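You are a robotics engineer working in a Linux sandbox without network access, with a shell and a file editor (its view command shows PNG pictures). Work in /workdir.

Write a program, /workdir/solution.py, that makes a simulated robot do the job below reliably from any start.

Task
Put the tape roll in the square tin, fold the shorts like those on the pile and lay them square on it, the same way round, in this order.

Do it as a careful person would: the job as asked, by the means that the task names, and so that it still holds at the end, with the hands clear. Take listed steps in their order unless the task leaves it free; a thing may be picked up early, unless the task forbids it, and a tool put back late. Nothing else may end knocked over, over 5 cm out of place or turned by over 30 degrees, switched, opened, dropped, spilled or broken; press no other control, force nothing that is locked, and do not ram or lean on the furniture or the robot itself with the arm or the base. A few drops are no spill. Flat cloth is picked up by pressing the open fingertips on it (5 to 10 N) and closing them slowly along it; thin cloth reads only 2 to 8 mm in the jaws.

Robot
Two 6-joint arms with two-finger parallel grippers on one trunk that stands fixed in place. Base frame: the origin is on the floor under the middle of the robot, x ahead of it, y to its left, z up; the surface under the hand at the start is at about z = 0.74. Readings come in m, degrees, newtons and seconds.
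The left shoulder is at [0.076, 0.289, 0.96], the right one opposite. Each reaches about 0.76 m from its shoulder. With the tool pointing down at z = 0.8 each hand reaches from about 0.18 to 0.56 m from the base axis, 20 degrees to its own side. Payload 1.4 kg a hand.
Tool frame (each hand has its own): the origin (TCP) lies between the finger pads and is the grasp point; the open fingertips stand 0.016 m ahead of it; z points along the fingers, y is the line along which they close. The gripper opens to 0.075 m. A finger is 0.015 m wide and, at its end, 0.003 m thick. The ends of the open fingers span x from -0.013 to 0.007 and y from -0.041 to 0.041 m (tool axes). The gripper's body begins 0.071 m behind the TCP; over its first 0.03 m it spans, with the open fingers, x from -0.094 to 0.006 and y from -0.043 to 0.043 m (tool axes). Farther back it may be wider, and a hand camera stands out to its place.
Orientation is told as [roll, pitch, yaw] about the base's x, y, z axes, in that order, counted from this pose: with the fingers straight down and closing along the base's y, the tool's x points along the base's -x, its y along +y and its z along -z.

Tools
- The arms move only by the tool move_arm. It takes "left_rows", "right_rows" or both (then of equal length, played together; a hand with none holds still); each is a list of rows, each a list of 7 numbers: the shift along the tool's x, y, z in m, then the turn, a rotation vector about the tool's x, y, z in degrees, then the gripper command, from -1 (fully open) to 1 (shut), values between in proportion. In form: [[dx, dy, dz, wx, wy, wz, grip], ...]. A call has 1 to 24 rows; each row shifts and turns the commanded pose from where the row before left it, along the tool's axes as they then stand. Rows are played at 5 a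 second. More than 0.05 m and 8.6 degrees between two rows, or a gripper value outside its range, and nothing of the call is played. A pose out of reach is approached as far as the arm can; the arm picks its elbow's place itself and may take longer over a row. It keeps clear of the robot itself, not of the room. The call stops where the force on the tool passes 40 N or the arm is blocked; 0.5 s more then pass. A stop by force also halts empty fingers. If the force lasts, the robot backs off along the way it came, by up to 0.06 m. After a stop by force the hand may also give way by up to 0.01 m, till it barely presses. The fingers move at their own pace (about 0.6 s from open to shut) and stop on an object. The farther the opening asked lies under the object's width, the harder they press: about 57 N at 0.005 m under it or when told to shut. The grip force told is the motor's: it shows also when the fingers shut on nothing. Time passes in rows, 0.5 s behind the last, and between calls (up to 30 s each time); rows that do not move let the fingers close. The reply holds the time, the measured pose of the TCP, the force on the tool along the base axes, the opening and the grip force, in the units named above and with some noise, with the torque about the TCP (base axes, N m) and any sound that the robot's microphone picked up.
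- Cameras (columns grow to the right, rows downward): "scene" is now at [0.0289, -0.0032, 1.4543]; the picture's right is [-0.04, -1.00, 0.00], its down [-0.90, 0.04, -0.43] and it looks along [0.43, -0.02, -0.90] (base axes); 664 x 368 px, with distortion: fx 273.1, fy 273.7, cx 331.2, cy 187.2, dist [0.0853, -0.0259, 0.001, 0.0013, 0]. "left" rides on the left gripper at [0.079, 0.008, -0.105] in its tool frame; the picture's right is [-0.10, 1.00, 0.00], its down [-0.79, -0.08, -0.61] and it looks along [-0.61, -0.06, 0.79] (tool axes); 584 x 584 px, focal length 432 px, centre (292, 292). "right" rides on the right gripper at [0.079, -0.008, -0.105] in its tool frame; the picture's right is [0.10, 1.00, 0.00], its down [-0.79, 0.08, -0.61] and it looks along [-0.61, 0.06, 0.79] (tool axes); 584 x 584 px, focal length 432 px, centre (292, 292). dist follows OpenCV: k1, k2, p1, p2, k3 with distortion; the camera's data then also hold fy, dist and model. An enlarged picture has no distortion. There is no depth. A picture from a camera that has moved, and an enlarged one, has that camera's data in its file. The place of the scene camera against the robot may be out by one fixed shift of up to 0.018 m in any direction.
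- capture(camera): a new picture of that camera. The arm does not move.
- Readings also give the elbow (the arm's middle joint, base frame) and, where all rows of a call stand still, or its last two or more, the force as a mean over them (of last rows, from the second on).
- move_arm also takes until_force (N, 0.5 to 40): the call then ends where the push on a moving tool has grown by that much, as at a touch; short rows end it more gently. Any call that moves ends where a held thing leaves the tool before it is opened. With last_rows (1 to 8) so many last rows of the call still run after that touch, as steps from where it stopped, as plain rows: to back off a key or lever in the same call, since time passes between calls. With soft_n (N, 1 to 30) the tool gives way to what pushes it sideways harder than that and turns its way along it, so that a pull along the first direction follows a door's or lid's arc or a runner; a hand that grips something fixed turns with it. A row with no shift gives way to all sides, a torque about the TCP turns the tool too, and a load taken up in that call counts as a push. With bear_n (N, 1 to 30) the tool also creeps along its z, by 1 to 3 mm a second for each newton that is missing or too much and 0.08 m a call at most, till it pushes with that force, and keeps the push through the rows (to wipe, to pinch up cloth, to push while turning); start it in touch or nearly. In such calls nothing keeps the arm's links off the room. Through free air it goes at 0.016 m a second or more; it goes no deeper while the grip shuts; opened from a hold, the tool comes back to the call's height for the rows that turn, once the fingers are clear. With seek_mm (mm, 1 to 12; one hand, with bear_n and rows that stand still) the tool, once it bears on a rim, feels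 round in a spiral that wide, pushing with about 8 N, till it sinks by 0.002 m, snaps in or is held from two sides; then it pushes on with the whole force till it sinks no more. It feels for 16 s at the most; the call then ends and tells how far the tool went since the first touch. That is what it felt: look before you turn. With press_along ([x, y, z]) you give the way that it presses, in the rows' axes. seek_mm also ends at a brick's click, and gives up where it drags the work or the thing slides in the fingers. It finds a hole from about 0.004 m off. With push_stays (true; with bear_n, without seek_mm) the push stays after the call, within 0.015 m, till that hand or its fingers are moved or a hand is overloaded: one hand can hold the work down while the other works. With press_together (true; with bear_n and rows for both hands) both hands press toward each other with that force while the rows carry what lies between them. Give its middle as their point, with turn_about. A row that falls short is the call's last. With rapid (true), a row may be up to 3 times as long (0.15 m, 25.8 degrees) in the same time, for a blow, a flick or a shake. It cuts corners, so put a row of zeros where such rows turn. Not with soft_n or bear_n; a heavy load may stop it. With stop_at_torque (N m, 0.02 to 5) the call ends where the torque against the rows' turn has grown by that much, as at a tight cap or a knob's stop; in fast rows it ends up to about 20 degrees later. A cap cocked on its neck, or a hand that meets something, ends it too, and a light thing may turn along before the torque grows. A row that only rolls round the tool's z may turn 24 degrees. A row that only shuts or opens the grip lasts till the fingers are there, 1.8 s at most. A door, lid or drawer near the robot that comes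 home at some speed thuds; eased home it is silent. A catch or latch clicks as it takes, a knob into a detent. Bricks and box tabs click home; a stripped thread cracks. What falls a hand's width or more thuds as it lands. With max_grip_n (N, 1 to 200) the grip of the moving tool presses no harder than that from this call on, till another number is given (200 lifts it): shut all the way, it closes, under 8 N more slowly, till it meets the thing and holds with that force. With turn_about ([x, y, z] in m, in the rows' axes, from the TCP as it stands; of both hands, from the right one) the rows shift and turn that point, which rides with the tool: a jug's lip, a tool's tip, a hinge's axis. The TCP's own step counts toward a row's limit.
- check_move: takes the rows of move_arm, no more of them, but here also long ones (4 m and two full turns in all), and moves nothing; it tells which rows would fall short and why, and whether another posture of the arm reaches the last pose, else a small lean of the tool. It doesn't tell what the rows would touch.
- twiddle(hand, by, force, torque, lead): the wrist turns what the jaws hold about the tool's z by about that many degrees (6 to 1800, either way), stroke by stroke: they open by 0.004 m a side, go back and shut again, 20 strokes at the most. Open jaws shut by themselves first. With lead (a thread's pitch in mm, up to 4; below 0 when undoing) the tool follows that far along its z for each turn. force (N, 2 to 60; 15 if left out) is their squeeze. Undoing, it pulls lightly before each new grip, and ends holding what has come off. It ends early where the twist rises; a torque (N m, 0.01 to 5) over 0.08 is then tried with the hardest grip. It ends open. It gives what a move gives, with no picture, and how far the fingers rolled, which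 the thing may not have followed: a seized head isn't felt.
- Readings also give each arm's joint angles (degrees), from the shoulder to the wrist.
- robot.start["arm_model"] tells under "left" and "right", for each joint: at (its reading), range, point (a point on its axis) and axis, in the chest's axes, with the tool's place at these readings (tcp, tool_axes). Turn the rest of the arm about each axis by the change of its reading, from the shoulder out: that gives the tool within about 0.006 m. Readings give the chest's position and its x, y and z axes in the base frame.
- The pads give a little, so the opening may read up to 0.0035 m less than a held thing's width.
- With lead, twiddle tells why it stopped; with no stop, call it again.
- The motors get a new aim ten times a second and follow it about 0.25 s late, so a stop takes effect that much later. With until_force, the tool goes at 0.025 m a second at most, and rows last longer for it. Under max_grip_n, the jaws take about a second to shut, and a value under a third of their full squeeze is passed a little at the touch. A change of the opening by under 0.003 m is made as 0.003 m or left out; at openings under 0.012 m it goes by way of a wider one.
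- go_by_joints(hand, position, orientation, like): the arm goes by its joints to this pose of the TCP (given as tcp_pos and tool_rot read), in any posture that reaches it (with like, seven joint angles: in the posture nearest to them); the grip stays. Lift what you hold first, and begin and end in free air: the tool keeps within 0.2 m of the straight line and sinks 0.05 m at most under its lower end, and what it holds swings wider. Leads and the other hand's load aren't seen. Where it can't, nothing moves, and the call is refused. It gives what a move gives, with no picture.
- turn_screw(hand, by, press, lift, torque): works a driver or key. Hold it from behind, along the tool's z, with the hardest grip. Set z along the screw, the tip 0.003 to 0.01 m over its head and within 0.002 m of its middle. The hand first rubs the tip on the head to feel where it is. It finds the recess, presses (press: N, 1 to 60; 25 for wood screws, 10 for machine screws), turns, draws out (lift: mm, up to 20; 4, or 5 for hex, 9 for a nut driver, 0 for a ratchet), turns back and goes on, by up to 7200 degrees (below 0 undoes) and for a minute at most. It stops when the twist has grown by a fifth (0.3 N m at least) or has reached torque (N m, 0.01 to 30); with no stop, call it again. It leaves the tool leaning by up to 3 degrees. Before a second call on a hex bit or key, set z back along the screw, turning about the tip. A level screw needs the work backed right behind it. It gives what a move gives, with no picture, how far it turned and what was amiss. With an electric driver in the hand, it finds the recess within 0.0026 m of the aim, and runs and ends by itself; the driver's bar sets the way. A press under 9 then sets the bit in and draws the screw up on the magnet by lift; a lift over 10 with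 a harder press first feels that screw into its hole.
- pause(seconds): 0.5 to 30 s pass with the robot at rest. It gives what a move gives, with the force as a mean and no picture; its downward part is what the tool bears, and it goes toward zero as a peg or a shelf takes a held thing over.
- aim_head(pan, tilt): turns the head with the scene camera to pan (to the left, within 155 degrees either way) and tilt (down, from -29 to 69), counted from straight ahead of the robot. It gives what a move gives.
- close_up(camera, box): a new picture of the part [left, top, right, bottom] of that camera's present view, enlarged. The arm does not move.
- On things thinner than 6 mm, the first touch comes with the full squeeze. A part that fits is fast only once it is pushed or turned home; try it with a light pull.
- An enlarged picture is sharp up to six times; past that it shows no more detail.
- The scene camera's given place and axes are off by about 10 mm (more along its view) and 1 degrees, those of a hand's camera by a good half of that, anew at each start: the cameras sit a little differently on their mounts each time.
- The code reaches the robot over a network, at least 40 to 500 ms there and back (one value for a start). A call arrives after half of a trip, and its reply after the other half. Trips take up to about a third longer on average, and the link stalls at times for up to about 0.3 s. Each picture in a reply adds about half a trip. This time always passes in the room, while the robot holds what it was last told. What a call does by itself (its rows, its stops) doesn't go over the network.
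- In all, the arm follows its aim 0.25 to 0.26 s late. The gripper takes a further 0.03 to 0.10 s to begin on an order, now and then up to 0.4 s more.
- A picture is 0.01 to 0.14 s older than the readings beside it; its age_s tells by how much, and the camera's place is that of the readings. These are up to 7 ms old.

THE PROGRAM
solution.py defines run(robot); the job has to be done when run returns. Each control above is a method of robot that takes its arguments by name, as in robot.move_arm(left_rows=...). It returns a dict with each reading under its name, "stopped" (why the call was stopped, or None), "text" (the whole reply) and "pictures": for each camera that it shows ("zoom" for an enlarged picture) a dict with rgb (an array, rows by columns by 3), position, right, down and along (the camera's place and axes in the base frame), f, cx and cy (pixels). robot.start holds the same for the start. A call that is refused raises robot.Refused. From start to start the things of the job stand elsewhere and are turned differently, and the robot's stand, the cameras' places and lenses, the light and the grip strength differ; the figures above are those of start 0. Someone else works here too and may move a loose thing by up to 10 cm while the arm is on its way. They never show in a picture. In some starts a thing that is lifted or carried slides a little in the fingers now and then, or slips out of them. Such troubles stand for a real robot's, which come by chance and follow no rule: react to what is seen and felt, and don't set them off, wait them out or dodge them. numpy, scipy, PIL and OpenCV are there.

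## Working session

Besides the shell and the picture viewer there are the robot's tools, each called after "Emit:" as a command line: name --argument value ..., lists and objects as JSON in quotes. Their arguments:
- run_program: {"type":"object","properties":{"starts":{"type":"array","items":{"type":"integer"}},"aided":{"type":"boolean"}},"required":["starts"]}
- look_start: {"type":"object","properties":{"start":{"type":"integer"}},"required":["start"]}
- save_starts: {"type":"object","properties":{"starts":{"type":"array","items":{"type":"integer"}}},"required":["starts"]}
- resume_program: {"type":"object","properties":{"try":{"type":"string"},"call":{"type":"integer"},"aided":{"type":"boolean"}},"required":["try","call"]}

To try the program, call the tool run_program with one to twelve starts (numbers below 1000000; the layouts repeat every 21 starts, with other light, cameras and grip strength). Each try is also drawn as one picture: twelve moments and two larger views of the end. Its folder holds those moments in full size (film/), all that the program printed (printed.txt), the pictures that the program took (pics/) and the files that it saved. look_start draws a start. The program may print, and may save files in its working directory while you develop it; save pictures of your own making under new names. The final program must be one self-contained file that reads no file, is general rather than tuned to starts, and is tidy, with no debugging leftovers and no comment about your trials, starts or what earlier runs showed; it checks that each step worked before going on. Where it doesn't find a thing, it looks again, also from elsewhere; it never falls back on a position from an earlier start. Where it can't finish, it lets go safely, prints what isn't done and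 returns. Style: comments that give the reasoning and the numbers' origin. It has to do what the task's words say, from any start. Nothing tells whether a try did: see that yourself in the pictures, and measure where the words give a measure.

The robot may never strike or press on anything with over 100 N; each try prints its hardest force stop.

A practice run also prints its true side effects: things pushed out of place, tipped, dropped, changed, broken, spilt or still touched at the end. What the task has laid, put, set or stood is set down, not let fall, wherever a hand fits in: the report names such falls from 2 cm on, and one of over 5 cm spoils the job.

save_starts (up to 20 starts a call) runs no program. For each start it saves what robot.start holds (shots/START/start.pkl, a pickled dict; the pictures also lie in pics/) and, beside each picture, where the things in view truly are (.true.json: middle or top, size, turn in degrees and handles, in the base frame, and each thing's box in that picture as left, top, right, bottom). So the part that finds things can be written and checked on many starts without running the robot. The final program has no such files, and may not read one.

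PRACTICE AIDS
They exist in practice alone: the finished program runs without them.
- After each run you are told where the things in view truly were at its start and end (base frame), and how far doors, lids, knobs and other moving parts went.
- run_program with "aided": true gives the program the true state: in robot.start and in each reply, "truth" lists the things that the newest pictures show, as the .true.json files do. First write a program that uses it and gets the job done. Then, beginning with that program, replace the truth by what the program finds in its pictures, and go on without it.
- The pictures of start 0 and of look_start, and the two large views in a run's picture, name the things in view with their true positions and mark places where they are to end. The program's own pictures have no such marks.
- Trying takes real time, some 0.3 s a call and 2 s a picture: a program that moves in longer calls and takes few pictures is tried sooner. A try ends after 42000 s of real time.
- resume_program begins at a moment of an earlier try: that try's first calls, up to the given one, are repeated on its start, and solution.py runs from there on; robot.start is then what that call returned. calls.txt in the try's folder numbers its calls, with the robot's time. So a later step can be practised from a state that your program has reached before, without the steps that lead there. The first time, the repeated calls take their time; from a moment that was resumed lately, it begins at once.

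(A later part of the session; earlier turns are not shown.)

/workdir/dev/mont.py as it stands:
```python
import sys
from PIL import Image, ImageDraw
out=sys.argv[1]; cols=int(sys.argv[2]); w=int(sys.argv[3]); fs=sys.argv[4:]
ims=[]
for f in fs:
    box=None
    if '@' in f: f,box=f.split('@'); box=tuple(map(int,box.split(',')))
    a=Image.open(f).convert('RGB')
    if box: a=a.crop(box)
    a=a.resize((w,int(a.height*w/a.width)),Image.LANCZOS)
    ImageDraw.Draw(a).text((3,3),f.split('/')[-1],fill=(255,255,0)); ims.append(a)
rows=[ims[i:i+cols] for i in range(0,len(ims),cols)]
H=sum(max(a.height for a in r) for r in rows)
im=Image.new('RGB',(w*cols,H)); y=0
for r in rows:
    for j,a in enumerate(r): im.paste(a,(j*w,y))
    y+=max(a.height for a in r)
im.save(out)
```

```bash
cd /workdir && cat src/d_job.py
```

```text
# ------------------------------------------------------------------- the job

VIEWS = [(0, 60), (0, 52), (-15, 62), (15, 62), (-30, 55)]  # the head's pan and tilt; the first shows the whole table
FLAT, HALVED, PILED = (0.003, 0.007), (0.004, 0.010), (0.007, 0.026)  # heights between which cloth edges lie
WAIST = 0.195  # the breadth of the folded waistband
PILE_TOP = TABLE + 0.032  # two pairs, each 0.016 thick
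# From the waist edge to the fingertips; the cloth in the jaws makes up the pile's depth of 0.278.
# The slight slant turns the legs outward, since they draw in while they hang.
SEAT = {"left": 0.229, "right": 0.232}
SETBACK = {"left": 0.018, "right": 0.007}  # from the pile's near edge to where the fingertips let go
# A hand's camera and the corners of its body, from its fingertips and in the tool's axes.
HAND_CORNERS = np.array([(0.082, 0, -0.121)] + [(x, y, -0.087) for x in (-0.091, 0.009) for y in (-0.043, 0.043)])
EMPTY = 0.001  # the most that shut jaws read with nothing in them
ONE_PLY, TWO_PLIES = 0.0015, 0.0028  # the least that the jaws read on a ridge of this cloth, and on two

# The hands' way, a row for each point: (ahead of where they land, up from the pile). The hanging shorts are
# a pendulum of 0.8 s, or four rows: one stroke back and one forward swing them out ahead, and brought down
# just then, they land stretched out. The way ends high enough for the soft arms to sag and overshoot by 0.04.
SWING = [(-0.03, 0.32), (-0.125, 0.3), (-0.22, 0.32), (-0.09, 0.28), (0, 0.32), (0, 0.18), (0, 0.067)]
STROKE = -min(SWING)[0]
NEAREST = 0.33  # closer to the robot than this, the left wrist would meet the right arm


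def overhang(point, R):
    """How far a hand would reach back over the robot's plate, which blinds its camera and stops its body."""
    return max(0, PLATE + 0.012 - point[0] - (HAND_CORNERS @ R[0]).min())


def clearance(point, tin):
    """How far a point lies outside the tin's rim; below 0 inside."""
    middle, heading = tin
    return np.max(abs(np.array(axes(heading)) @ (point - middle))) - 0.055


class Job:
    def __init__(self, robot):
        self.robot, self.arms = robot, Arms(robot)
        self.views, self.head = list(VIEWS), None
        self.mount = {h: np.zeros(3) for h in SIDE}
        self.scene_error = 0.0, np.zeros(3)  # the scene camera's true rise, and its turn in its own axes
        self.misread = {}  # the shift and turn from each hand's reading to its true pose, at its last sighting
        self.rest = {}  # where each hand could put down what it holds
        self.shorts = None  # their frame as they lay flat; the right leg stays there through the first fold

    def retried(self, step, times=3):
        """Runs a step that begins with a fresh look; after a failure it looks from another angle."""
        for _ in range(times - 1):
            try:
                return step()
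            except Failed:
                self.withdraw()
                self.views.append(self.views.pop(0))
        return step()

    def withdraw(self):
        """Puts down whatever the hands still hold, and clears the table."""
        aim = self.arms.aim
        holding = {h: pose for h, pose in self.rest.items() if aim[h][2] == 0 and self.arms.width(h) > ONE_PLY}
        if holding:
            self.arms.go({h: (at(p, max(p[2], aim[h][0][2])), R, 0) for h, (p, R) in holding.items()}, cloth=True)
            self.arms.go({h: (p, R, 0) for h, (p, R) in holding.items()}, step=0.015, cloth=True)
        self.arms.grip(SIDE, 0.06, max_grip_n=200)
        for hand in SIDE:
            self.arms.shift([hand], max(0, TABLE + 0.1 - aim[hand][0][2]) * Z, step=0.03)
        self.arms.park()

    # ---- looking

    def scene_picture(self):
        pic = self.robot.capture(camera="scene")["pictures"]["scene"]
        rise, turn = self.scene_error
        return moved(pic, rise * Z, turn @ camera_axes(pic), pic["position"])

    def search(self, what, finder, by_hand=False):
        """Clears the view and turns the head till finder makes something of its picture.

        The right hand can also look along the strip of table that the plate hides from the head.
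        """
        self.arms.park()
        for _ in VIEWS:
            if self.head != self.views[0]:
                self.head = self.views[0]
                self.robot.aim_head(pan=self.head[0], tilt=self.head[1])
            found = finder(self.scene_picture())
            if found is not None:
                return found
            self.views.append(self.views.pop(0))
        for y, heading in ((-0.42, 80), (-0.12, -70)) if by_hand else ():
            self.approach({"right": (np.array([0.25, y, 0.92]), tool(heading), OPEN)}, -0.02 * Z)
            found = finder(self.hand_picture("right"))
            if found is not None:
                return found
        raise Failed(f"can't see {what}")

    def garments(self, levels):
        """The shorts, with their edges at these heights, and the pile."""
        def finder(pic):
            low, high = cloths(pic, *levels), cloths(pic, *PILED)
            if len(low) < 2 or len(high) < 2:
                return None
            return max(low, key=lambda c: c.area), min(high, key=lambda c: c.area)

        return self.search("the shorts and the pile lying apart", finder)

    def hand_picture(self, hand):
        pic = self.robot.capture(camera=hand)["pictures"][hand]
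        point, R = self.arms.pose(hand)
        pic = moved(pic, R @ self.mount[hand])
        return {**pic, "free": free_view(pic, point, R, self.arms.width(hand))}

    def approach(self, goals, way):
        """Comes to the waypoints along the same last stretch each time, so that friction and play repeat."""
        starts = {h: (p - way, R, opening) for h, (p, R, opening) in goals.items()}
        if not self.arms.travel(starts) and not all(self.arms.travel({h: starts[h]}) for h in starts):
            raise Failed("an arm is blocked")
        self.arms.go(goals, step=0.02)

    def sight(self, poses, offsets, way, garments, opening=OPEN):
        """The commands that bring the hands truly to these poses, found by looking from this far off them."""
        views = {h: p + offsets[h] for h, (p, _) in poses.items()}
        shifts, turns = {h: np.zeros(3) for h in poses}, {h: np.eye(3) for h in poses}
        for attempt in range(6):
            for h in views:
                views[h][0] += overhang(views[h], poses[h][1])
            self.approach({h: (p + shifts[h], turns[h] @ poses[h][1], opening) for h, p in views.items()}, way)
            for h in list(views):
                pic, read = self.hand_picture(h), self.arms.pose(h)
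                true = locate(pic, *read, garments)
                if true is None:
                    views[h] = views[h] - 0.03 * pic["along"]  # stand back for a wider view
                    continue
                point, R, _ = self.arms.aim[h]
                shifts[h], turns[h] = point - true[0], R @ true[1].T
                self.misread[h] = true[0] - read[0], Rotation.from_matrix(true[1] @ read[1].T).as_rotvec()
                if norm(views[h] - true[0]) < 0.014 + 0.003 * attempt:  # so small a step leaves only a few mm
                    del views[h]
            if not views:
                return {h: (p + shifts[h], turns[h] @ R) for h, (p, R) in poses.items()}
        raise Failed("the hand cameras don't show the cloth where the scene camera saw it")

    def resight(self, hand, pile):
        """The true place of a hand that holds the shorts over the pile, whose near edge shows behind them."""
        pic, (point, R), (shift, turn) = self.hand_picture(hand), self.arms.pose(hand), self.misread[hand]
        pic, point, R = moved(pic, shift, turn, point), point + shift, Rotation.from_rotvec(turn).as_matrix() @ R
        pic["free"] &= (on_table(pic) - point) @ pile.u < 0.05
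        true = locate(pic, point, R, [pile.cloth], likely=(0.015, 0.012, 0.004, 0.02, 0.02, 0.03))
        return point if true is None else true[0]

    def check_cameras(self):
        """Measures how the scene camera sits, and the hands' cameras with the fingers over the legs' plain cloth."""
        shorts, rise, turn = fit_pattern(self.garments(FLAT)[0])
        self.scene_error = self.scene_error[0] + rise, self.scene_error[1] + camera_axes(shorts.cloth.view.pic) @ turn
        hands = list(SIDE)
        for u in (-0.33, -0.38, -0.3):
            points = {h: shorts.point(u, 0.2 * SIDE[h], TABLE + 0.04) for h in hands}
            self.approach({h: (p, leaned(h, [p], tool(bearing(h, p))), OPEN) for h, p in points.items()}, -0.04 * Z)
            for hand in points:
                error = mount_error(self.hand_picture(hand), *self.arms.pose(hand))
                if error is not None:
                    self.mount[hand] = error
                    hands.remove(hand)
            if not hands:
                return

    # ---- the tape

    def stow_tape(self):
        """Picks and places the roll till the scene camera shows it in the tin."""
        def finder(pic):
            tape, tin = find_tape(pic), find_tin(pic, 0.42, high=(0.9, 0.4))
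            return None if tape is None or tin is None else (tape, tin, cloths(pic, *FLAT))

        for _ in range(8):
            tape, tin, garments = self.search("the tape roll and the tin", finder, by_hand=True)
            if clearance(tape, tin) < -0.02:  # its radius, less the camera's error
                return
            if self.pick_tape(tape, tin, garments):
                self.place_tape(tin)
            self.withdraw()
        raise Failed("the tape roll won't go into the tin")

    def centre_over(self, finder, within):
        """Steers the right hand over what finder sees in its camera; False if it sees nothing."""
        for _ in range(6):
            point = self.arms.pose("right")[0]
            pic = self.hand_picture("right")
            place = finder(pic, low=point - 0.18, high=point + 0.18)
            error = -0.03 * pic["along"] if place is None else at(place - point, 0)  # stand back for a wider view
            if point[2] > TABLE + 0.09 and place is None or not self.arms.shift(["right"], error, step=0.02):
                break
            if norm(error) < within:
                return True
        return False

    def lower_to(self, z):
        """Lowers the right hand slowly and tells whether it got down, or stands on the roll or the rim."""
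        self.arms.shift(["right"], (z - self.arms.pose("right")[0][2]) * Z, step=0.008)
        return self.arms.pose("right")[0][2] < z + 0.014

    def holds_tape(self):
        return self.arms.width("right") > 0.015  # jaws that have missed the roll shut all the way

    def pick_tape(self, tape, tin, garments):
        """Takes the roll by its outside, and tells whether the jaws hold it."""
        # One lean that reaches both roll and tin keeps the roll level all the way.
        low = at(tape, TABLE)
        as_far = at(base("right") + norm((tin[0] - base("right"))[:2]) * axes(bearing("right", tape))[0], TABLE)

        def room(R):
            """Fingers clear of tin and cloth and level with each other; the hand leans in only to clear the plate."""
            fingers = tape + np.outer([-0.04, 0.04], R[:, 1])
            gaps = [clearance(f, tin) - 0.015 for f in fingers] + [g.distance(fingers).min() for g in garments]
            return min(0.03, *gaps) - OPEN * abs(R[2, 1]) - 3 * max(overhang(tape, R), overhang(tin[0], R))

        grips = [(lean, leaned("right", [low, as_far], tool(bearing("right", tape) + roll, -lean)))
                 for lean in (0, 10, 20, 28) for roll in sorted(range(-75, 91, 15), key=abs)]
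        R = max(grips, key=lambda grip: room(grip[1]) - 0.001 * grip[0])[1]
        self.approach({"right": (at(tape, TABLE + 0.055), R, OPEN)}, -0.04 * Z)
        # The open fingers clear the roll by 0.012 a side; half of that is allowed.
        if not (self.centre_over(find_tape, 0.006) and self.lower_to(TABLE + 0.002)):
            return False
        self.arms.grip(["right"], 0, max_grip_n=30)  # firm, yet gentle on the card core
        self.rest = {"right": self.arms.aim["right"][:2]}
        return self.holds_tape()

    def place_tape(self, tin):
        """Brings the roll to rest in the tin, unless it slips out or the tin isn't there."""
        def tin_middle(pic, **region):
            found = find_tin(pic, 0.13, **region)  # the roll and the fingers hide half of the rim
            return found and found[0]

        start, R, _ = self.arms.aim["right"]
        over = at(tin[0], TABLE + 0.05)  # just clear of the rim, so that a slip is no great fall
        # The fingers have the most room to open along a diagonal of the tin.
        swing = bearing("right", over) - bearing("right", start)
        diagonal = swing + (tin[1] - heading_of(R[:, 1]) - swing) % 90 - 45
        turns = [a for a in (diagonal, swing, 0) if a == swing or reaches("right", at(over, TABLE), rot(Z, a) @ R)]
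        Q = min((rot(Z, a) @ R for a in turns), key=lambda Q: overhang(over, Q))
        self.arms.go({"right": (at(start, over[2]), R, 0)}, step=0.015)
        if not self.holds_tape():
            return
        over[2] += over[2] - self.arms.pose("right")[0][2]  # the arm sags
        self.arms.go({"right": (at(start, over[2]), R, 0)})
        if not self.holds_tape() or not self.arms.go({"right": (over, Q, 0)}, step=0.025):
            return
        if self.centre_over(tin_middle, 0.012) and self.holds_tape() and self.lower_to(TABLE + 0.005):
            self.rest = {}

    # ---- the shorts

    def hover(self, poses, way, opening):
        self.approach({h: (p + 0.04 * Z, R, opening) for h, (p, R) in poses.items()}, way)

    def pinch(self, poses, opening, forces, slide=0.0):
        """Presses the open fingertips on the cloth, shuts them slowly, and gives the poses that the hands came to.

        The hands shift by `slide` as the jaws shut.
        """
        heights = 0.03, 0.02, 0.013  # ever slower toward the touch
        self.arms.play({h: [(p + z * Z, R, opening) for z in heights] for h, (p, R) in poses.items()}, cloth=True)
        stages = [(press, opening) for press in (0, 0.1, 0.25, 0.5, 0.75, 1, 1, 1)]
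        stages += [(1, w) for w in (*np.linspace(opening, 0.013, 15)[1:], 0.006, 0)]
        self.arms.play({h: [(*pressing(h, p + (1 - w / opening) * slide, R, press * forces[h]), w)
                            for press, w in stages] for h, (p, R) in poses.items()}, cloth=True)
        self.rest.update({h: (p + slide + 0.03 * Z, R) for h, (p, R) in poses.items()})
        reached = {h: self.arms.pose(h) for h in poses}
        self.arms.play({h: [(*pose, 0)] for h, pose in reached.items()}, cloth=True)  # ends the press
        return reached

    def unpinch(self, points, opening):
        """Undoes a pinch that began at these points: the opening fingers smooth the ridge out again, and lift off."""
        paths = {}
        for h, point in points.items():
< truncated lines 276-279 >
....025, 0.035)]
        self.arms.play(paths, cloth=True)

    def fold_in_half(self):
        """Lays the left leg on the right one, by its outer edge 0.07 above the hem; the waist follows."""
        flat, pile = self.garments(FLAT)
        if flat.area < 3 * pile.area:  # spread out, they cover about three and a half times as much
            raise Failed("the shorts don't lie spread out")
        self.shorts = shorts = fit_pattern(flat)[0]
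        garments = with_hems(flat, shorts), pile
        u = shorts.coordinates(garments[0].outline)[0].min() + 0.07
        half = np.ptp(shorts.crossings(garments[0], u)) / 2 - 0.012
        start, end = shorts.point(u, half), shorts.point(u - 0.007, 0.010 - half)  # the free cloth trails a little
        # The jaws straddle the edge, tilted so that the finger on the cloth touches first.
        grips = (rot(shorts.u, -3) @ tool(shorts.heading, lean) for lean in range(0, 45, 3))
        R = first((R for R in grips if reaches("left", start - 0.02 * Z, R)), "the left hem")
        Q = leaned("left", [end - 0.06 * shorts.v], R)
        way, offset = -0.04 * (shorts.v + Z), {"left": 0.04 * Z - 0.028 * shorts.u}
        end, Q = self.sight({"left": (end, Q)}, offset, way, garments)["left"]  # later the held cloth hides it
        start, R = self.sight({"left": (start, R)}, offset, way, garments)["left"]
        for attempt in range(4):
            hold = {"left": (start - 0.005 * attempt * shorts.v, R)}
            self.hover(hold, way, 0.05)
            bite = self.pinch(hold, 0.05, {"left": 10 + 2 * attempt})["left"]
            if self.arms.width("left") > ONE_PLY:
                break
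            self.unpinch({"left": start}, 0.05)
        else:
            raise Failed("the fingers don't get hold of the left leg")

        # A bite that lies farther in than planned has to end as much farther in on the other side.
        deeper = (start - bite[0]) @ shorts.v * shorts.v
        start, end = start - deeper, end + deeper
        # A low stroke rolls the fold along instead of lifting the other leg.
        stroke = [(start + t * (end - start) + 0.03 * np.sin(np.pi * t) * shorts.u +
                   (0.03 + 0.035 * min(1, 5 * t, 5 - 5 * t)) * Z, slerp(R, Q, t * t), 0) for t in np.linspace(0, 1, 19)]
        stroke.append((end + 0.01 * Z, Q, 0))
        if not self.arms.play({"left": stroke}, cloth=True) or self.arms.width("left") < EMPTY:
            raise Failed("the left leg slipped out of the fingers")
        # The edge stands up in the jaws; the inner finger wipes it down on its way out.
        sweep = [(0, 0.01), (0.015, 0.01), (0.03, 0.01), (0.045, 0.01), (0.055, 0.013), (0.055, 0.05), (0.05, 0.09)]
        self.arms.play({"left": [(end - s * shorts.v + z * Z, Q, 0.03) for s, z in sweep]}, cloth=True)
        if shorts.coordinates(self.garments(HALVED)[0].outline)[1].max() > 0.04:
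            raise Failed("the left half of the shorts didn't come over")

    def fold_line(self, halved, pile):
        """The hands' poses at the two ends of the second fold's line: where they bite, and where they let go."""
        shorts = self.shorts
        fold, seam = shorts.crossings(halved, -0.23, 0.02).max(), shorts.crossings(halved, -0.26).min()
        holds, ends = {}, {}
        # One hand holds beside the crotch's slit, the other near the side seam.
        for h, v in (("left", fold - 0.04), ("right", seam + 0.028)):
            p, shut = shorts.point(-SEAT[h] - OPEN / 2, v), shorts.point(-SEAT[h], v)
            # The first fold stands up as the shorts hang, and so is aimed a little past the pile's.
            end = pile.point(SETBACK[h], 0.012 + v - fold, PILE_TOP)
            # The hands close along the legs and lean in from the sides, by 26 degrees to keep their bodies
            # apart. An arm that has to reach across to the pile would twist the cloth there, so its hand
            # leans more: up to 38 degrees, at which its camera still clears the table.
            least = int(np.clip(SIDE[h] * (pile.heading - bearing(h, end)) - 14, 26, 38))
            stances = sorted(product(range(0, 46, 5), range(least, 39)), key=lambda s: 1.5 * s[0] + s[1])
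            # The near finger is tilted down: only under load does it take the lower leg along.
            grips = (rot(shorts.v, -2) @ tool(shorts.heading - SIDE[h] * (90 - yaw), lean) for yaw, lean in stances)
            R = first((R for R in grips if reaches(h, p, R) and reaches(h, shut, R, 0.503)), "the shorts' middle")
            holds[h], ends[h] = (p, R), (end, rot(Z, pile.heading - shorts.heading) @ R)
        return holds, ends

    def take_up(self):
        """Takes hold of the second fold's line. Gives the pile, and the hands' true poses at the end of the lay."""
        shorts = self.shorts
        halved, pile = self.garments(HALVED)
        garments = with_hems(halved, shorts), pile
        pile = pile_frame(pile)
        holds, ends = self.fold_line(garments[0], pile)

        # The empty hands sight the pile first: later the shorts hang in front of their cameras.
        offsets = {h: 0.012 * pile.u + 0.045 * SIDE[h] * pile.v + 0.05 * Z for h in SIDE}
        self.sight({h: (p, pitched(h, p + 0.02 * pile.u, R, pile.v, 55)) for h, (p, R) in ends.items()},
                   offsets, -0.04 * (pile.u + Z), garments, 0)
        at_pile = dict(self.misread)
        self.arms.shift(SIDE, 0.06 * Z)
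        offsets = {h: 0.04 * SIDE[h] * shorts.v - 0.085 * shorts.u + 0.06 * Z for h in SIDE}  # to see the hems too
        way = 0.03 * shorts.v - 0.04 * Z
        holds = self.sight(holds, offsets, way, garments)
        self.misread = at_pile

        self.hover(holds, way, OPEN)
        bites = self.pinch_both_legs(holds)
        return pile, {h: (p + (bites[h] - holds[h][0]) @ shorts.v * pile.v, R) for h, (p, R) in ends.items()}

    def pinch_both_legs(self, holds):
        """Bites and lifts a little till both hands have both plies, and gives the points where they took them."""
        u, v = self.shorts.u, self.shorts.v
        # To take the lower leg along needs a harder press than one ply, most of all at the open side.
        forces = {"left": 22, "right": 26}
        # The upper ply slides under a moving finger. The far finger stays put, to keep the waist flush.
        slide = OPEN / 2 * u
        thin = list(SIDE)
        # A bite that fails leaves a ridge and draws the edge in, so the next ones lie beside it and farther in.
        for beyond, inward in ((0, 0), (0.003, 0.008), (-0.002, 0.014), (0.009, 0.012)):
            bites = {h: (holds[h][0] + beyond * u - inward * SIDE[h] * v, holds[h][1]) for h in thin}
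            for h, (_, Q) in self.pinch(bites, OPEN, forces, slide).items():
                # The drag of a loaded near finger tips the hand by about 7 degrees; a next bite makes up for less.
                p, R = holds[h]
                holds[h] = p, rot(v, R @ turn_between(R, Q) @ v - 7) @ R
            low = dict(self.arms.aim)
            self.arms.shift(SIDE, 0.06 * Z, step=0.025, cloth=True)
            # On the left the crotch seam carries the lower leg along; on the right only the jaws do.
            missed = fringe(self.hand_picture("right"), self.arms.pose("right")[0]) > 95  # 0.03 at the fingertips
            thin = [h for h in SIDE if self.arms.width(h) < TWO_PLIES or h == "right" and missed]
            if not thin:
                return {h: low[h][0] for h in SIDE}
            self.arms.go(low, step=0.02, cloth=True)
            self.unpinch({h: holds[h][0] + beyond * u for h in thin}, OPEN)
        raise Failed("the fingers don't get hold of both legs")

    def lay_on_pile(self):
        """Lifts the shorts by the fold line, lands them across the pile's far edge and draws them back smooth."""
        pile, ends = self.retried(self.take_up)
        # From each hand's true place to its command, which also draws the fold line taut.
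        offsets = {h: 0.008 * SIDE[h] * pile.v - self.misread[h][0] for h in SIDE}

        def poses(ahead, height, aside=0.0):
            """The fingers point forward, along the cloth, as far as the grippers' bodies clear the pile."""
            points = {h: p + ahead * pile.u + aside * pile.v + height * Z + offsets[h] for h, (p, _) in ends.items()}
            pitch = np.interp(height, [0.02, 0.12], [55, 70])
            return {h: (p, pitched(h, p, ends[h][1], pile.v, pitch), 0) for h, p in points.items()}

        def swing(far):
            """The swing that lands this far out, if the arms reach it.

            Landing a little to the right and drawing left pulls out the legs' corners.
            """
            scale = min(1, (pile.origin[0] + far - NEAREST) / STROKE)
            with suppress(Failed):
                return [poses(far + scale * ahead, up, -0.22 * far) for ahead, up in SWING]

        # A drag of 0.12 smooths the cloth, and one of over 0.155 would take the pile along. At full stretch
        # the left hand twists the cloth, so the last of the reach is used only for a short drag or a short stroke.
        reach = first(filter(swing, np.arange(0.155, 0, -0.005)), "the pile")
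        far = min(reach, max(np.clip(reach - 0.015, 0.05, 0.12), NEAREST + STROKE - pile.origin[0]))
        short = min(0.05, far - 0.015)  # where the drag halts for a look, so a bad landing can be done again
        for _ in range(4):
            self.swing_down(swing(far))
            for h in SIDE:  # the arms sag
                offsets[h][2] = (self.arms.aim[h][0] - self.arms.pose(h)[0] - self.misread[h][0])[2]
            self.arms.go(poses(far - 0.015, 0.038, -0.22 * far), step=0.015, cloth=True)
            self.arms.go(poses(max(far - 0.035, short), 0.036), step=0.015, cloth=True)
            self.arms.go(poses(short, 0.026), step=0.015, cloth=True)
            waist = self.waist_offset(pile)
            if waist is not None:
                break

        # Sliding cloth follows the hands sideways as a whole, so the waist's offset is shared with the fold.
        # A waist that lies to the right is still over the pile, and needs less of that.
        to_go = np.mean([(p - self.arms.pose(h)[0] - self.misread[h][0]) @ pile.v for h, (p, _) in ends.items()])
        trim = 0.0 if waist is None else np.clip(-0.6 * (waist + to_go), -0.014, 0.006)
        # The soft arms trail their commands; the last stretches make up for that, but keep the fold line taut.
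        for (ahead, height), onward in pairwise([(short, 0.026), (0.4 * short, 0.022), (0, 0.018)]):
            lag = {h: p + ahead * pile.u + trim * pile.v + height * Z - self.resight(h, pile)
                   for h, (p, _) in ends.items()}
            apart = min(0, (lag["left"] - lag["right"]) @ pile.v / 2)
            for h in SIDE:
                offsets[h] += lag[h] - SIDE[h] * apart * pile.v
            self.arms.go(poses(*onward), step=0.01, cloth=True)
        # The jaws open only a little, so as not to dig into the pile, and back off along the fingers.
        self.arms.grip(SIDE, 0.025)
        self.arms.play({h: [(p + s * (Z - R[:, 2]), R, opening) for s in (0.01, 0.024, 0.04, 0.07)]
                        for h, (p, R, opening) in self.arms.aim.items()}, cloth=True)
        if waist is None:
            raise Failed("the shorts won't land stretched out")
        self.check_stack(pile)

    def swing_down(self, swing):
        """Lifts the shorts clear of the table, carries them to the start of the swing and lands them."""
        carry, down = {}, {}
        for h in SIDE:
            # A row that turned by 25 degrees would be cut in two and go at half the speed, so the hand
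            # keeps one attitude where it can, and else keeps near to that at the top of the swing.
            points, attitudes, _ = map(list, zip(*(waypoints[h] for waypoints in swing)))
            kept = attitudes[-2]
            attitudes[:-2] = [kept if reaches(h, p, kept) else Q for p, Q in zip(points, attitudes[:-2])]
            for i, j in chain(pairwise(range(len(swing))[-3::-1]), pairwise((-3, -2, -1))):
                turn = norm(turn_between(attitudes[i], attitudes[j]))
                attitudes[j] = slerp(attitudes[i], attitudes[j], 21 / max(21, turn))
            start, *down[h] = [(p, R, 0) for p, R in zip(points, attitudes)]
            (p, R, _), (q, Q, _) = self.arms.aim[h], start
            # Up first, to clear the tin and the pile; then across, slowing down so that the shorts hang still.
            carry[h] = [(at(p + (q - p) * t ** 2.5, p[2] + (q[2] - p[2]) * min(1, 1.6 * t)),
                         slerp(R, Q, min(1, 1.4 * t)), 0) for t in np.sin(np.linspace(0, np.pi / 2, 19)[1:])]
        if not self.arms.play(carry, cloth=True):
            raise Failed("an arm is blocked")
        if min(self.arms.width(h) for h in SIDE) < EMPTY:
            raise Failed("the shorts slipped out of the fingers")
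        self.robot.pause(seconds=0.5)
        self.rest = {h: waypoint[:2] for h, waypoint in swing[-1].items()}
        self.arms.play(down, cloth=True, rapid=True)

    def waist_offset(self, pile):
        """How far to the left of the pile's waistband that of the shorts lies, or None if they landed in a heap.

        Stretched out and 0.05 short of their place, they show beyond the pile's waist edge.
        """
        pic = self.scene_picture()
        along, across = pile.coordinates(pile.cloth.outline)
        beyond = along[abs(across + WAIST / 2) < 0.04].max() + 0.003
        line = np.arange(-0.17, 0.17, CELL)
        pixels = project(pic, [pile.point(beyond, v - WAIST / 2, PILE_TOP) for v in line])
        cloth = line[map_coordinates(blue(pic["rgb"]), pixels.T[::-1], order=0) > 0]
        return cloth.mean() if len(cloth) * CELL > 0.8 * WAIST else None

    def check_stack(self, pile):
        """All the cloth in view has to lie in one stack, within 0.025 of the pile's edges."""
        stacks = self.search("the pile", lambda pic: cloths(pic, PILED[0], 0.055) or None)
        # The drag may have taken the pile along; 0.05 is as far as a thing may be out of place.
        slid = np.clip(-min(pile.coordinates(s.outline)[0].min() for s in stacks), 0, 0.05)
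        over = max(np.percentile(pile.cloth.distance(s.outline + slid * pile.u), 95) for s in stacks)
        if over > 0.025:
            raise Failed(f"the shorts stand out past the pile by {100 * over:.0f} cm")


def run(robot):
    job = Job(robot)
    steps = {"put the tape roll in the tin": job.stow_tape,
             "fold one leg of the shorts over the other": lambda: job.retried(job.fold_in_half, 4),
             "fold the shorts across and lay them square on the pile": job.lay_on_pile}
    try:
        job.retried(job.check_cameras)
        for name in list(steps):
            steps[name]()
            del steps[name]
    except (Failed, robot.Refused) as reason:
        with suppress(robot.Refused):
            job.withdraw()
        print(f"Not done: {'; '.join(steps)}. Reason: {reason}")
```

```bash
cd /workdir && cat src/a_geometry.py src/b_arms.py
```

```text
"""Put the tape roll in the tin, fold the shorts and lay them on the pile.

The shorts on the pile are folded twice: one leg over the other, then the legs
under the seat, so that the waistband shows on top at the far side. The left
hand makes the first fold in one stroke. For the second, both hands pinch up
the fold line and lift it, so that seat and legs hang side by side. They swing
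them out to land flat across the pile's far edge, and draw them back into place.

The scene camera gives the layout. It and the arms' readings are each out by
centimetres, so before every contact the hand's own camera tells where the
fingertips really are against the thing to be touched.

Lengths are in m, angles in degrees, places in the base frame. A pose is
(point, R): the middle of the fingertips' lower edge and the tool's axes.
"""
import re
from contextlib import suppress
from itertools import chain, pairwise, product

import cv2
import numpy as np
from scipy.ndimage import map_coordinates
from scipy.optimize import least_squares
from scipy.spatial import cKDTree
from scipy.spatial.transform import Rotation

TABLE = 0.74  # the height of its top
OPEN = 0.075  # the jaws' full opening
Z = np.array([0.0, 0.0, 1.0])
DOWN = np.diag([-1.0, 1.0, -1.0])  # the tool's axes at roll, pitch and yaw 0
SIDE = {"left": 1.0, "right": -1.0}


class Failed(Exception):
    """A step could not be done; the text says why."""


def first(choices, what):
    """The first of the ways to reach something."""
    for choice in choices:
        return choice
    raise Failed(f"{what} is out of reach")


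# ------------------------------------------------------------------ geometry

def norm(v):
    return np.linalg.norm(v, axis=-1)


def at(point, z):
    return np.array([point[0], point[1], z], float)


def axes(heading):
    """The level unit vectors along a heading and to the left of it."""
    c, s = np.cos(np.radians(heading)), np.sin(np.radians(heading))
    return np.array([c, s, 0.0]), np.array([-s, c, 0.0])


def heading_of(v):
    return np.degrees(np.arctan2(v[1], v[0]))


def rot(axis, degrees):
    return Rotation.from_rotvec(np.asarray(axis) / norm(axis) * degrees, degrees=True).as_matrix()


def turn_between(A, B):
    """The rotation vector from axes A to axes B, in A's axes."""
    return Rotation.from_matrix(A.T @ B).as_rotvec(degrees=True)


def slerp(A, B, t):
    return A @ Rotation.from_rotvec(t * turn_between(A, B), degrees=True).as_matrix()


def tool(heading, lean=0.0, roll=0.0):
    """Fingers down, their tips leaning toward a heading, rolled about themselves."""
    return rot(Z, heading) @ rot([0, 1, 0], -lean) @ rot(Z, roll) @ DOWN


def tip(R):
    """From the TCP to the lowest part of the fingers' ends (x -0.013 to 0.007, z 0.016)."""
    return R @ [np.clip(-0.003 - 0.1 * R[2, 0], -0.013, 0.007), 0, 0.016]


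# ---------------------------------------------------------------- kinematics

# Link lengths and joint ranges, read off robot.start["arm_model"].
SHOULDER, UPPER_ARM, FOREARM, WRIST, HAND, HAND_OFFSET = 0.02, 0.264, 0.2522, 0.074, 0.1663, 0.044
ELBOW_STRAIGHT = 13.76
LOWEST = np.array([-150, -85, 0, -84, -84, -115])
HIGHEST = np.array([150, 116, 172, 84, 84, 115])
# Shoulder to wrist is 0.516 with a straight elbow. Plans keep some of that in hand.
EASY, FULL = 0.495, 0.511
STIFFNESS = np.array([80, 80, 80, 20, 20, 20])  # N m/rad: the joints' give under a press


def base(hand):
    return np.array([0.06, 0.3 * SIDE[hand], 0.96])


def bearing(hand, point):
    return heading_of(point - base(hand))


def joints(hand, point, R):
    """The joint angles for a pose, and the stretch from shoulder to wrist that it takes."""
    wrist = point - tip(R) - HAND * R[:, 2] - HAND_OFFSET * R[:, 0] - base(hand)
    out, across = axes(heading_of(wrist))
    sideways = R[:, 2] @ across
    link = R[:, 2] - sideways * across
    link /= norm(link)
    r, h = (wrist - WRIST * link) @ out - SHOULDER, (wrist - WRIST * link)[2]
    stretch, a, b = np.hypot(r, h), UPPER_ARM, FOREARM
    rise = np.arctan2(h, r) + np.arccos(np.clip((a * a + stretch ** 2 - b * b) / (2 * a * stretch), -1, 1))
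    bend = np.arccos(np.clip((stretch ** 2 - a * a - b * b) / (2 * a * b), -1, 1))
    q2, q3 = 90 - np.degrees(rise), ELBOW_STRAIGHT + np.degrees(bend)
    q4 = np.degrees(np.arctan2(-link[2], link @ out)) + 90 - q2 - q3
    x = np.cross(across, link)
    q6 = np.degrees(np.arctan2(np.cross(x, R[:, 0]) @ R[:, 2], x @ R[:, 0]))
    return np.array([heading_of(wrist), q2, q3, q4, np.degrees(np.arcsin(sideways)), q6]), stretch


def pose_at(hand, q):
    out, across = axes(q[0])
    upper, fore, link = (rot(across, -rise) @ out for rise in
                         (90 - q[1], 90 + ELBOW_STRAIGHT - q[1] - q[2], 90 - q[1] - q[2] - q[3]))
    z = np.cos(np.radians(q[4])) * link + np.sin(np.radians(q[4])) * across
    x = rot(z, q[5]) @ np.cross(across, link)
    R = np.column_stack([x, np.cross(z, x), z])
    wrist = base(hand) + SHOULDER * out + UPPER_ARM * upper + FOREARM * fore + WRIST * link
    return wrist + HAND * z + HAND_OFFSET * x + tip(R), R


def reaches(hand, point, R, limit=EASY):
    q, stretch = joints(hand, point, R)
    return stretch <= limit and np.all(q > LOWEST) and np.all(q < HIGHEST)


def leaned(hand, points, R):
    """R with the fingertips leaning outward just enough to reach all the points."""
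    across = axes(bearing(hand, points[0]))[1]
    leans = (rot(across, -lean) @ R for lean in range(0, 80, 2))
    return first((Q for Q in leans if all(reaches(hand, p, Q) for p in points)), f"the place {np.round(points[0], 2)}")


def stretched(hand, point, R, limit=EASY):
    """R turned as little as needed toward the arm's own line, or None if nothing reaches."""
    if reaches(hand, point, R, limit):
        return R
    away = point - base(hand)
    straight = tool(bearing(hand, point) - 10 * SIDE[hand],
                    90 + np.degrees(np.arctan2(away[2], norm(away[:2]))), -90 * SIDE[hand])
    turned = (slerp(R, straight, t) for t in np.linspace(0.025, 1, 40))
    return next((Q for Q in turned if reaches(hand, point, Q, limit)), None)


def pitched(hand, point, R, axis, most):
    """R with the fingertips swung forward: less so close to the robot, and more in line with the arm far out."""
    limits = 0.492, 0.497, 0.502, 0.506  # the elbow straightens only as far as it must
    near = (rot(axis, -pitch) @ R for pitch in np.arange(most, 20, -2))
    far = (stretched(hand, point, rot(axis, -most) @ R, limit) for limit in limits)
    ways = chain((Q for Q in near if reaches(hand, point, Q, limits[0])), (Q for Q in far if Q is not None))
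    return first(ways, "the pile")


def pressing(hand, point, R, force):
    """The command that makes the soft arm rest at a pose and press straight down there.

    Aiming straight below the table would also skid and tilt the fingers, since
    the wrist gives four times as easily as the shoulder.
    """
    q = joints(hand, point, R)[0]
    lever = np.array([pose_at(hand, q + d)[0][2] - pose_at(hand, q - d)[0][2] for d in np.eye(6) / 2])
    return pose_at(hand, q - np.degrees(force * np.degrees(lever) / STIFFNESS))


# -------------------------------------------------------------------- motion

class Arms:
    """Plays paths given in the base frame. A waypoint is (point, R, opening)."""

    def __init__(self, robot):
        self.robot = robot
        self.reply = robot.pause(seconds=0.5)
        self.aim = {h: (*self.pose(h), OPEN if self.width(h) > 0.06 else 0.0) for h in SIDE}

    def pose(self, hand):
        R = Rotation.from_euler("xyz", self.reply[hand + "_tool_rot"], degrees=True).as_matrix() @ DOWN
        return self.reply[hand + "_tcp_pos"] + tip(R), R

    def width(self, hand):
        return self.reply[hand + "_width"]

    def rows(self, paths, speed):
        """Cuts the paths into steps within move_arm's 0.05 m and 8.6 degrees: [(index, {hand: (row, waypoint)})]."""
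        steps, last = [], dict(self.aim)
        for index, goals in enumerate(zip(*paths.values())):
            legs = {h: (last[h], goal) for h, goal in zip(paths, goals)}
            count = 1 + int(max(max(norm(q - tip(Q) - p + tip(R)) / 0.0495, norm(turn_between(R, Q)) / 8.5)
                                for (p, R, _), (q, Q, _) in legs.values()) / speed)
            for t in np.arange(1, count + 1) / count:
                step = {}
                for h, ((p, R, _), (q, Q, opening)) in legs.items():
                    way, before, S = q - tip(Q) - p + tip(R), last[h][1], slerp(R, Q, t)
                    last[h] = (p - tip(R) + t * way + tip(S), S, opening)
                    row = [*before.T @ way / count, *turn_between(before, S), np.clip(1 - 2 * opening / OPEN, -1, 1)]
                    step[h] = ([round(float(x), 6) for x in row], last[h])
                steps.append((index, step))
        return steps

    def play(self, paths, cloth=False, **options):
        """Plays the hands' paths together and tells whether they ran to their end.

        Cloth that settles in the jaws is reported as having left them, so with
        cloth such a stop is played through; the caller checks the opening.
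        """
        def eased(hand, point, R, opening):
            """A waypoint just out of reach would end the call, so it is turned, or drawn in, till it is within."""
            for short in np.arange(0, 0.08, 0.005):
                nearer = point - short * axes(bearing(hand, point))[0]
                Q = stretched(hand, nearer, R, FULL)
                if Q is not None:
                    return nearer, Q, opening
            return point, R, opening

        paths = {h: [eased(h, *w) for w in path] for h, path in paths.items()}
        for _ in range(12):
            steps = self.rows(paths, 3 if options.get("rapid") else 1)
            batch = steps[:24]
            self.reply = self.robot.move_arm(**{h + "_rows": [s[h][0] for _, s in batch] for h in paths}, **options)
            stop = self.reply["stopped"] or next((k for k in self.reply if "out of reach" in k), None)
            if stop:
                row = re.search(r"row (\d+)", stop)
                index, step = batch[min(int(row.group(1)), len(batch)) - 1 if row else 0]
                self.aim.update({h: step[h][1] for h in paths})
                # After a stop the rows count from where the arms are, also those of an arm that stood still.
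                for h in SIDE if self.reply["stopped"] else paths:
                    self.aim[h] = *self.pose(h), self.aim[h][2]
                if not (cloth and "left the tool" in stop):
                    return False
            else:
                self.aim.update({h: batch[-1][1][h][1] for h in paths})
                if len(steps) == len(batch):
                    return True
                index = steps[24][0]
            paths = {h: path[index:] for h, path in paths.items()}
        return False

    def go(self, goals, step=0.04, **options):
        """Straight lines to a waypoint for each hand, in rows of the given length."""
        count = 1 + int(max(norm(goal[0] - self.aim[h][0]) for h, goal in goals.items()) / step)
        return self.play({h: [(self.aim[h][0] + t * (p - self.aim[h][0]), slerp(self.aim[h][1], R, t), opening)
                              for t in np.arange(1, count + 1) / count]
                          for h, (p, R, opening) in goals.items()}, **options)

    def shift(self, hands, by, **options):
        return self.go({h: (self.aim[h][0] + by, *self.aim[h][1:]) for h in hands}, **options)

    def grip(self, hands, *openings, **options):
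        return self.play({h: [(*self.aim[h][:2], w) for w in openings] for h in hands}, **options)

    def travel(self, goals):
        """A quick way through free air. Even steps of the joints keep within their ranges."""
        ends = {h: (joints(h, *self.aim[h][:2])[0], joints(h, *goal[:2])[0]) for h, goal in goals.items()}
        pace = [9, 11, 15, 18, 18, 22]  # degrees a row: the more a joint carries, the slower it goes
        count = 1 + int(max(np.max(abs(b - a) / pace) for a, b in ends.values()))
        paths = {h: [] for h in goals}
        for h, (a, b) in ends.items():
            start, end = self.aim[h][0], goals[h][0]
            for t in np.arange(1, count) / count:
                q = a + t * (b - a)
                arch = min(0.06, 0.3 * norm((end - start)[:2])) * np.sin(np.pi * t)
                while pose_at(h, q)[0][2] < min(start[2] + t * (end[2] - start[2]) + arch, 0.92) and q[1] > LOWEST[1]:
                    q[1] -= 1
                paths[h].append((*pose_at(h, q), goals[h][2]))
            paths[h].append(goals[h])
        return self.play(paths, rapid=True)

    def park(self):
        """Swings the open hands up and outward, out of the scene camera's view of the table."""
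        goals = {h: (at(base(h) + 0.3 * axes(75 * SIDE[h])[0], 0.99), tool(75 * SIDE[h], 10), OPEN) for h in SIDE}
        goals = {h: goal for h, goal in goals.items() if norm(goal[0] - self.aim[h][0]) > 0.02}
        if goals and not self.travel(goals):
            for h in goals:
                self.shift([h], 0.05 * Z)
                self.travel({h: goals[h]})
```

```bash
cd /workdir && cat dev/e12.py; echo ------; cat dev/build.py; echo -----; cat dev/e6.py; sed -n 270,285p src/d_job.py; ls runs | tail -15
```

```text
def run(robot):
    A = Arms(robot)
    def say(tag):
        r = robot.capture(camera="right")
        t = [t for t in things(r) if t["name"] == "blue work shorts"]
        log(tag, "w", mm([A.width(h) * 10 for h in SIDE]), "gap", round(1000 * norm(A.pose("left")[0] - A.pose("right")[0])), "F", A.reply["left_force"], A.reply["right_force"], t and [mm(c) for c in t[0]["own_corners"][:3]])
    say("start")
    v = at(A.aim["left"][0] - A.aim["right"][0], 0); v /= norm(v)
    for k in range(3):
        A.shift(SIDE, 0.09 * Z, step=0.03, cloth=True); say("up")
    A.go({h: (p, pitched(h, p, R, v, 70), 0) for h, (p, R, _) in A.aim.items()}, cloth=True); say("pitched")
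    for k in range(5):
        A.go({h: (p + 0.005 * SIDE[h] * v, R, 0) for h, (p, R, _) in A.aim.items()}, cloth=True); say("apart")
------
"""build.py [experiment] : joins the parts into solution.py"""
import sys,glob,pickle
s=''.join(open(f).read() for f in sorted(glob.glob('/workdir/src/[a-z]_*.py')))
if len(sys.argv)>1:
    L=pickle.load(open('/workdir/dev/layouts.pkl','rb'))
    s+=open('/workdir/dev/hook.py').read().replace('@PILES@',str([[round(float(x),4) for x in (*L[k]['o'][:2],L[k]['ppsi'])] for k in range(20)]))+open(f'/workdir/dev/{sys.argv[1]}.py').read()
open('/workdir/solution.py','w').write(s)
-----
def pile_of(): return G.pile if G.k is not None else G.seen
def _taken(s, r): G.seen = r[0]; log("  lifted", widths())
wrap(Job, "take_up", _taken)
wrap(Job, "fold_in_half", lambda s, r: G.k is None or report("folded", G.shorts))
wrap(Job, "swing_down", lambda s, r, swing: log("landed", mm(G.seen.coordinates(swing[-1]["left"][0])), widths()))
def _mid(s, r, pile):
    log("  waist", r and round(r * 1000)); report("mid", pile_of())
wrap(Job, "waist_offset", _mid)
_check = Job.check_stack
def _c(s, pile):
    s.arms.park(); report("end", pile_of()); _check(s, pile)
Job.check_stack = _c
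wrap(Job, "resight", lambda s, r, h, pile: log("at", h[0], mm([*pile.coordinates(at(r, 0)), r[2] - PILE_TOP])))
_notch = fringe
def fringe(*a):
    r = _notch(*a); log("notch", r); G.k is None or report("up", G.shorts); return r
        return reached

    def unpinch(self, points, opening):
        """Undoes a pinch that began at these points: the opening fingers smooth the ridge out again, and lift off."""
        paths = {}
        for h, point in points.items():
            p, R = self.arms.pose(h)
            back = (point - p) @ R[:, 1] * at(R[:, 1], 0)
            paths[h] = [(*pressing(h, p + t * back, R, 5), t * opening) for t in np.linspace(0, 1, 8)]
            paths[h] += [(p + back + z * Z, R, opening) for z in (0, 0.012, 0.025, 0.035)]
        self.arms.play(paths, cloth=True)

    def fold_in_half(self):
        """Lays the left leg on the right one, by its outer edge 0.07 above the hem; the waist follows."""
        flat, pile = self.garments(FLAT)
        if flat.area < 3 * pile.area:  # spread out, they cover about three and a half times as much
037_start268
037_start270
037_start271
038_start20
038_start273
038_start274
038_start275
038_start276
038_start277
038_start278
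038_start279
038_start280
038_start281
038_start282
038_start283
```

```bash
cd /workdir && python dev/build.py e12 && sed -n 55,90p runs/038_start279/calls.txt | cut -c1-200; cat dev/hook.py
```

```text
55 103.7 s capture
56 105.9 s move_arm
57 108.1 s move_arm
58 109.6 s move_arm
59 110.0 s capture
60 111.4 s capture
61 113.4 s move_arm
62 114.9 s move_arm
63 115.3 s capture
64 117.8 s move_arm
65 119.3 s move_arm
66 120.8 s move_arm
67 126.6 s move_arm
68 128.1 s move_arm
69 129.6 s move_arm
70 129.9 s capture
71 136.5 s move_arm
72 138.0 s move_arm
73 139.4 s pause
74 141.5 s move_arm
75 142.8 s move_arm
76 144.2 s move_arm
77 145.2 s move_arm
78 145.6 s capture
79 146.2 s capture
80 147.2 s capture
81 149.7 s move_arm
82 150.1 s capture
83 151.1 s capture
84 153.3 s move_arm
85 154.8 s move_arm
86 156.7 s move_arm
87 160.8 s move_arm
88 161.2 s capture
89 162.8 s move_arm
90 163.9 s move_arm


# ==== development only
import sys, pickle, builtins, time, traceback
LOG = open('log.txt', 'w')
def log(*a): builtins.print(*a, file=LOG, flush=True)
HEMS = [[0.2965, 0.1975], [0.2695, 0.2555], [0.275, 0.2665], [0.214, 0.186], [0.2865, 0.2805], [0.2135, 0.282], [0.2965, 0.16], [0.277, 0.29], [0.246, 0.276], [0.187, 0.174], [0.271, 0.274], [0.255, 0.306], [0.306, 0.226], [0.194, 0.1845], [0.282, 0.234], [0.2935, 0.173], [0.212, 0.1665], [0.243, 0.248], [0.2285, 0.203], [0.2945, 0.293]]
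PILES = @PILES@
def things(r):
    t = r.get("truth", []); return t["things"] if isinstance(t, dict) else t
def mm(v): return "(" + ",".join(f"{1000*x:.0f}" for x in v) + ")"
class G: pass
def setup(robot):
    G.robot = robot; G.k = None
    if not things(robot.start): log("pile ?"); return
    t = [t for t in things(robot.start) if t["name"] == "blue work shorts"][0]; C = np.array(t["own_corners"])
    hem = at((C[0] + C[1]) / 2, 0); G.k = int(np.argmin([norm(hem[:2] - q) for q in HEMS]))
    G.shorts = Frame(None, hem, heading_of((C[2] + C[3]) / 2 - hem)); x, y, a = PILES[G.k]; G.pile = Frame(None, np.array([x, y, 0]), a)
    log("pile", G.k, x, y, a)
def report(tag, frame, zoom=True):
    c = project(G.scene, frame.point(0.2, -0.15))
    r = G.robot.close_up(camera="scene", box=[int(c[0] - 130), max(0, int(c[1] - 90)), int(c[0] + 130), int(c[1] + 100)])
    for t in things(r):
        if t["name"] == "blue work shorts":
            C = np.array(t["own_corners"] + [t["neck"]]); a, b = frame.coordinates(C)
            log(tag, " ".join(f"{n}({x*100:.1f},{y*100:.1f},{(c[2]-TABLE)*100:.1f})" for n, x, y, c in zip(("HL", "HR", "WR", "WL", "N"), a, b, C)), "top", t["top_z"], t["lies_open"], "w", mm([G.job.arms.width(h) * 10 for h in SIDE]))
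            if tag == "end": log("corners", np.round(100 * np.transpose(frame.coordinates(np.array(t["corners"] + [t["centre"]]))), 1).tolist())
def wrap(cls, name, after):
    f = getattr(cls, name)
    def g(self, *a, **k):
        r = f(self, *a, **k); after(self, r, *a, **k); return r
    setattr(cls, name, g)
def _play(self, r, paths, **k):
    if not r: log("  PLAY failed", round(self.reply["time"], 1), self.reply["stopped"], [(k, v) for k, v in self.reply.items() if "reach" in k])
wrap(Arms, "play", _play)
wrap(Job, "sight", lambda s, r, P, *a: log("  sight", *[h[0] + mm(p - P[h][0]) + mm(P[h][1] @ turn_between(P[h][1], R) / 1000) for h, (p, R) in r.items()]))
wrap(Job, "check_cameras", lambda s, r: log("  mount", round(s.scene_error[0] * 1000), np.degrees(s.scene_error[1]).round(1), {h[0]: mm(v) for h, v in s.mount.items()}))
wrap(Job, "pick_tape", lambda s, r, *a: log("  pick", r, mm(s.arms.pose("right")[0]), s.arms.width("right")))
wrap(Job, "place_tape", lambda s, r, *a: log("  place", mm(s.arms.pose("right")[0]), s.arms.width("right"), s.arms.reply["time"]))
wrap(Job, "pinch", lambda s, r, poses, *a: log("  pinch", *[f"{h[0]} w={s.arms.width(h)*1000:.1f} d={mm(r[h][0]-p)} r={np.round(R@turn_between(R,r[h][1])).astype(int)}" for h, (p, R) in poses.items()]))
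_locate = locate
def locate(pic, point, R, garments, **k):
    r = _locate(pic, point, R, garments, **k); log("    re" if k else "    locate", None if r is None else mm(r[0] - point)); return r
class Spy:
    def __init__(s, r): s.r = r; s.t = 0
    def pause(s, **k):
        r = s.r.pause(**k); s.t = r['time'] * (r['time'] > 5); return r
    def __getattr__(s, n): return getattr(s.r, n)
    def move_arm(s, **k):
        r = s.r.move_arm(**k)
        if getattr(s, "t", 0) and k.get("rapid"): log("    rapid", len(k["left_rows"]), round(r["time"] - s.t, 2))
        s.t = 0
        if r["stopped"]: log("    stop", round(r["time"], 1), r["stopped"][:70])
        return r
wrap(Job, "scene_picture", lambda s, r: setattr(G, "scene", r))
wrap(Job, "withdraw", lambda s, r: log("  withdraw", round(s.arms.reply["time"]), *[sys.exc_info()[1]] * (sys.exc_info()[1] is not None)))
_init = Job.__init__
def _i(s, robot):
    setup(robot); G.job = s; _init(s, Spy(robot))
Job.__init__ = _i
def widths(): return mm([G.job.arms.width(h) * 10 for h in SIDE])

_run = run
def run(robot):
    try: _run(robot)
    except Exception as x: log(traceback.format_exc()); print("EXCEPTION", repr(x))
```

Emit:
resume_program --try "038_start279" --call 70 --aided true

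```text
start 279: the program ran to its end; ended at 151 s after 20 calls; force stops 0; side effects: ws shorts is still touched; picture: runs/039_start279/film.png
truly, at the start (base frame, m): tape roll middle [0.341, -0.273, 0.749], turned 86.0 degrees; tin top [0.435, -0.395, 0.744], turned -88.0 degrees; blue work shorts middle [0.534, 0.17, 0.743], its own corners (two of the hem, then the upper outer ends) [[0.283, 0.477, 0.747], [0.31, -0.157, 0.746], [0.784, -0.018, 0.747], [0.767, 0.375, 0.751]], the middle of its top edge [0.776, 0.18, 0.742], 100% lying open; square tin middle [0.435, -0.395, 0.755], turned -88.0 degrees; folded work shorts middle [0.683, -0.323, 0.764], turned -74.0 degrees; folded work shorts middle [0.68, -0.328, 0.748], turned -77.0 degrees
truly, at the end (base frame, m): blue work shorts middle [0.494, 0.071, 0.95], its own corners (two of the hem, then the upper outer ends) [[0.478, -0.12, 0.913], [0.438, 0.054, 0.757], [0.488, 0.098, 0.774], [0.525, 0.022, 0.825]], the middle of its top edge [0.584, 0.179, 0.855], 12% lying open; folded work shorts middle [0.683, -0.323, 0.764], turned -74.0 degrees; folded work shorts middle [0.68, -0.328, 0.748], turned -77.0 degrees
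```

```bash
cd /workdir && cat runs/039_start279/log.txt; ls runs/039_start279/pics runs/039_start279/film; python dev/mont.py m0.png 5 300 $(ls runs/039_start279/pics/*right.png | tail -10)
```

```text
start w (73,46) gap 215 F [-0.9, 0.6, -1.6] [0.6, 0.8, -1.6] ['(360,-130,769)', '(328,-149,748)', '(769,-20,745)']
up w (73,46) gap 214 F [-5.5, -0.2, -2.7] [8.3, 3.4, 0.5] ['(413,-131,759)', '(396,-149,746)', '(715,-26,745)']
up w (73,32) gap 215 F [1.7, 0.1, -1.9] [-2.6, -1.6, -2.3] ['(477,-124,818)', '(521,-77,742)', '(591,-1,743)']
up w (70,32) gap 213 F [-3.2, 1.5, -4.0] [8.1, 1.8, 4.0] ['(469,-123,911)', '(453,53,746)', '(504,91,755)']
pitched w (66,32) gap 203 F [1.4, -0.9, 0.4] [0.7, 0.0, 2.8] ['(483,-118,918)', '(442,54,760)', '(500,93,778)']
apart w (66,32) gap 204 F [1.5, -1.6, -1.0] [0.1, 2.2, 0.3] ['(483,-119,914)', '(443,55,755)', '(498,95,773)']
apart w (66,32) gap 206 F [1.6, -4.7, -1.3] [2.9, 3.4, -0.5] ['(480,-117,909)', '(438,59,755)', '(496,98,773)']
apart w (66,32) gap 208 F [2.8, -4.3, -1.4] [1.9, 5.6, -0.9] ['(481,-119,909)', '(439,55,752)', '(492,97,769)']
apart w (66,32) gap 210 F [2.7, -6.3, -3.0] [2.4, 5.4, -0.4] ['(480,-120,911)', '(436,52,754)', '(489,96,771)']
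apart w (66,32) gap 211 F [-0.2, -5.8, -1.9] [2.0, 7.8, -0.3] ['(479,-121,913)', '(433,52,758)', '(485,97,774)']
runs/039_start279/film:
00_0s.png
01_12s.png
02_23s.png
03_40s.png
04_51s.png
05_62s.png
06_78s.png
07_90s.png
08_101s.png
09_121s.png
10_136s.png
11_151s.png

runs/039_start279/pics:
092_right.json
092_right.png
094_right.json
094_right.png
096_right.json
096_right.png
099_right.json
099_right.png
101_right.json
101_right.png
103_right.json
103_right.png
106_right.json
106_right.png
108_right.json
108_right.png
110_right.json
110_right.png
112_right.json
112_right.png
114_right.json
114_right.png
```

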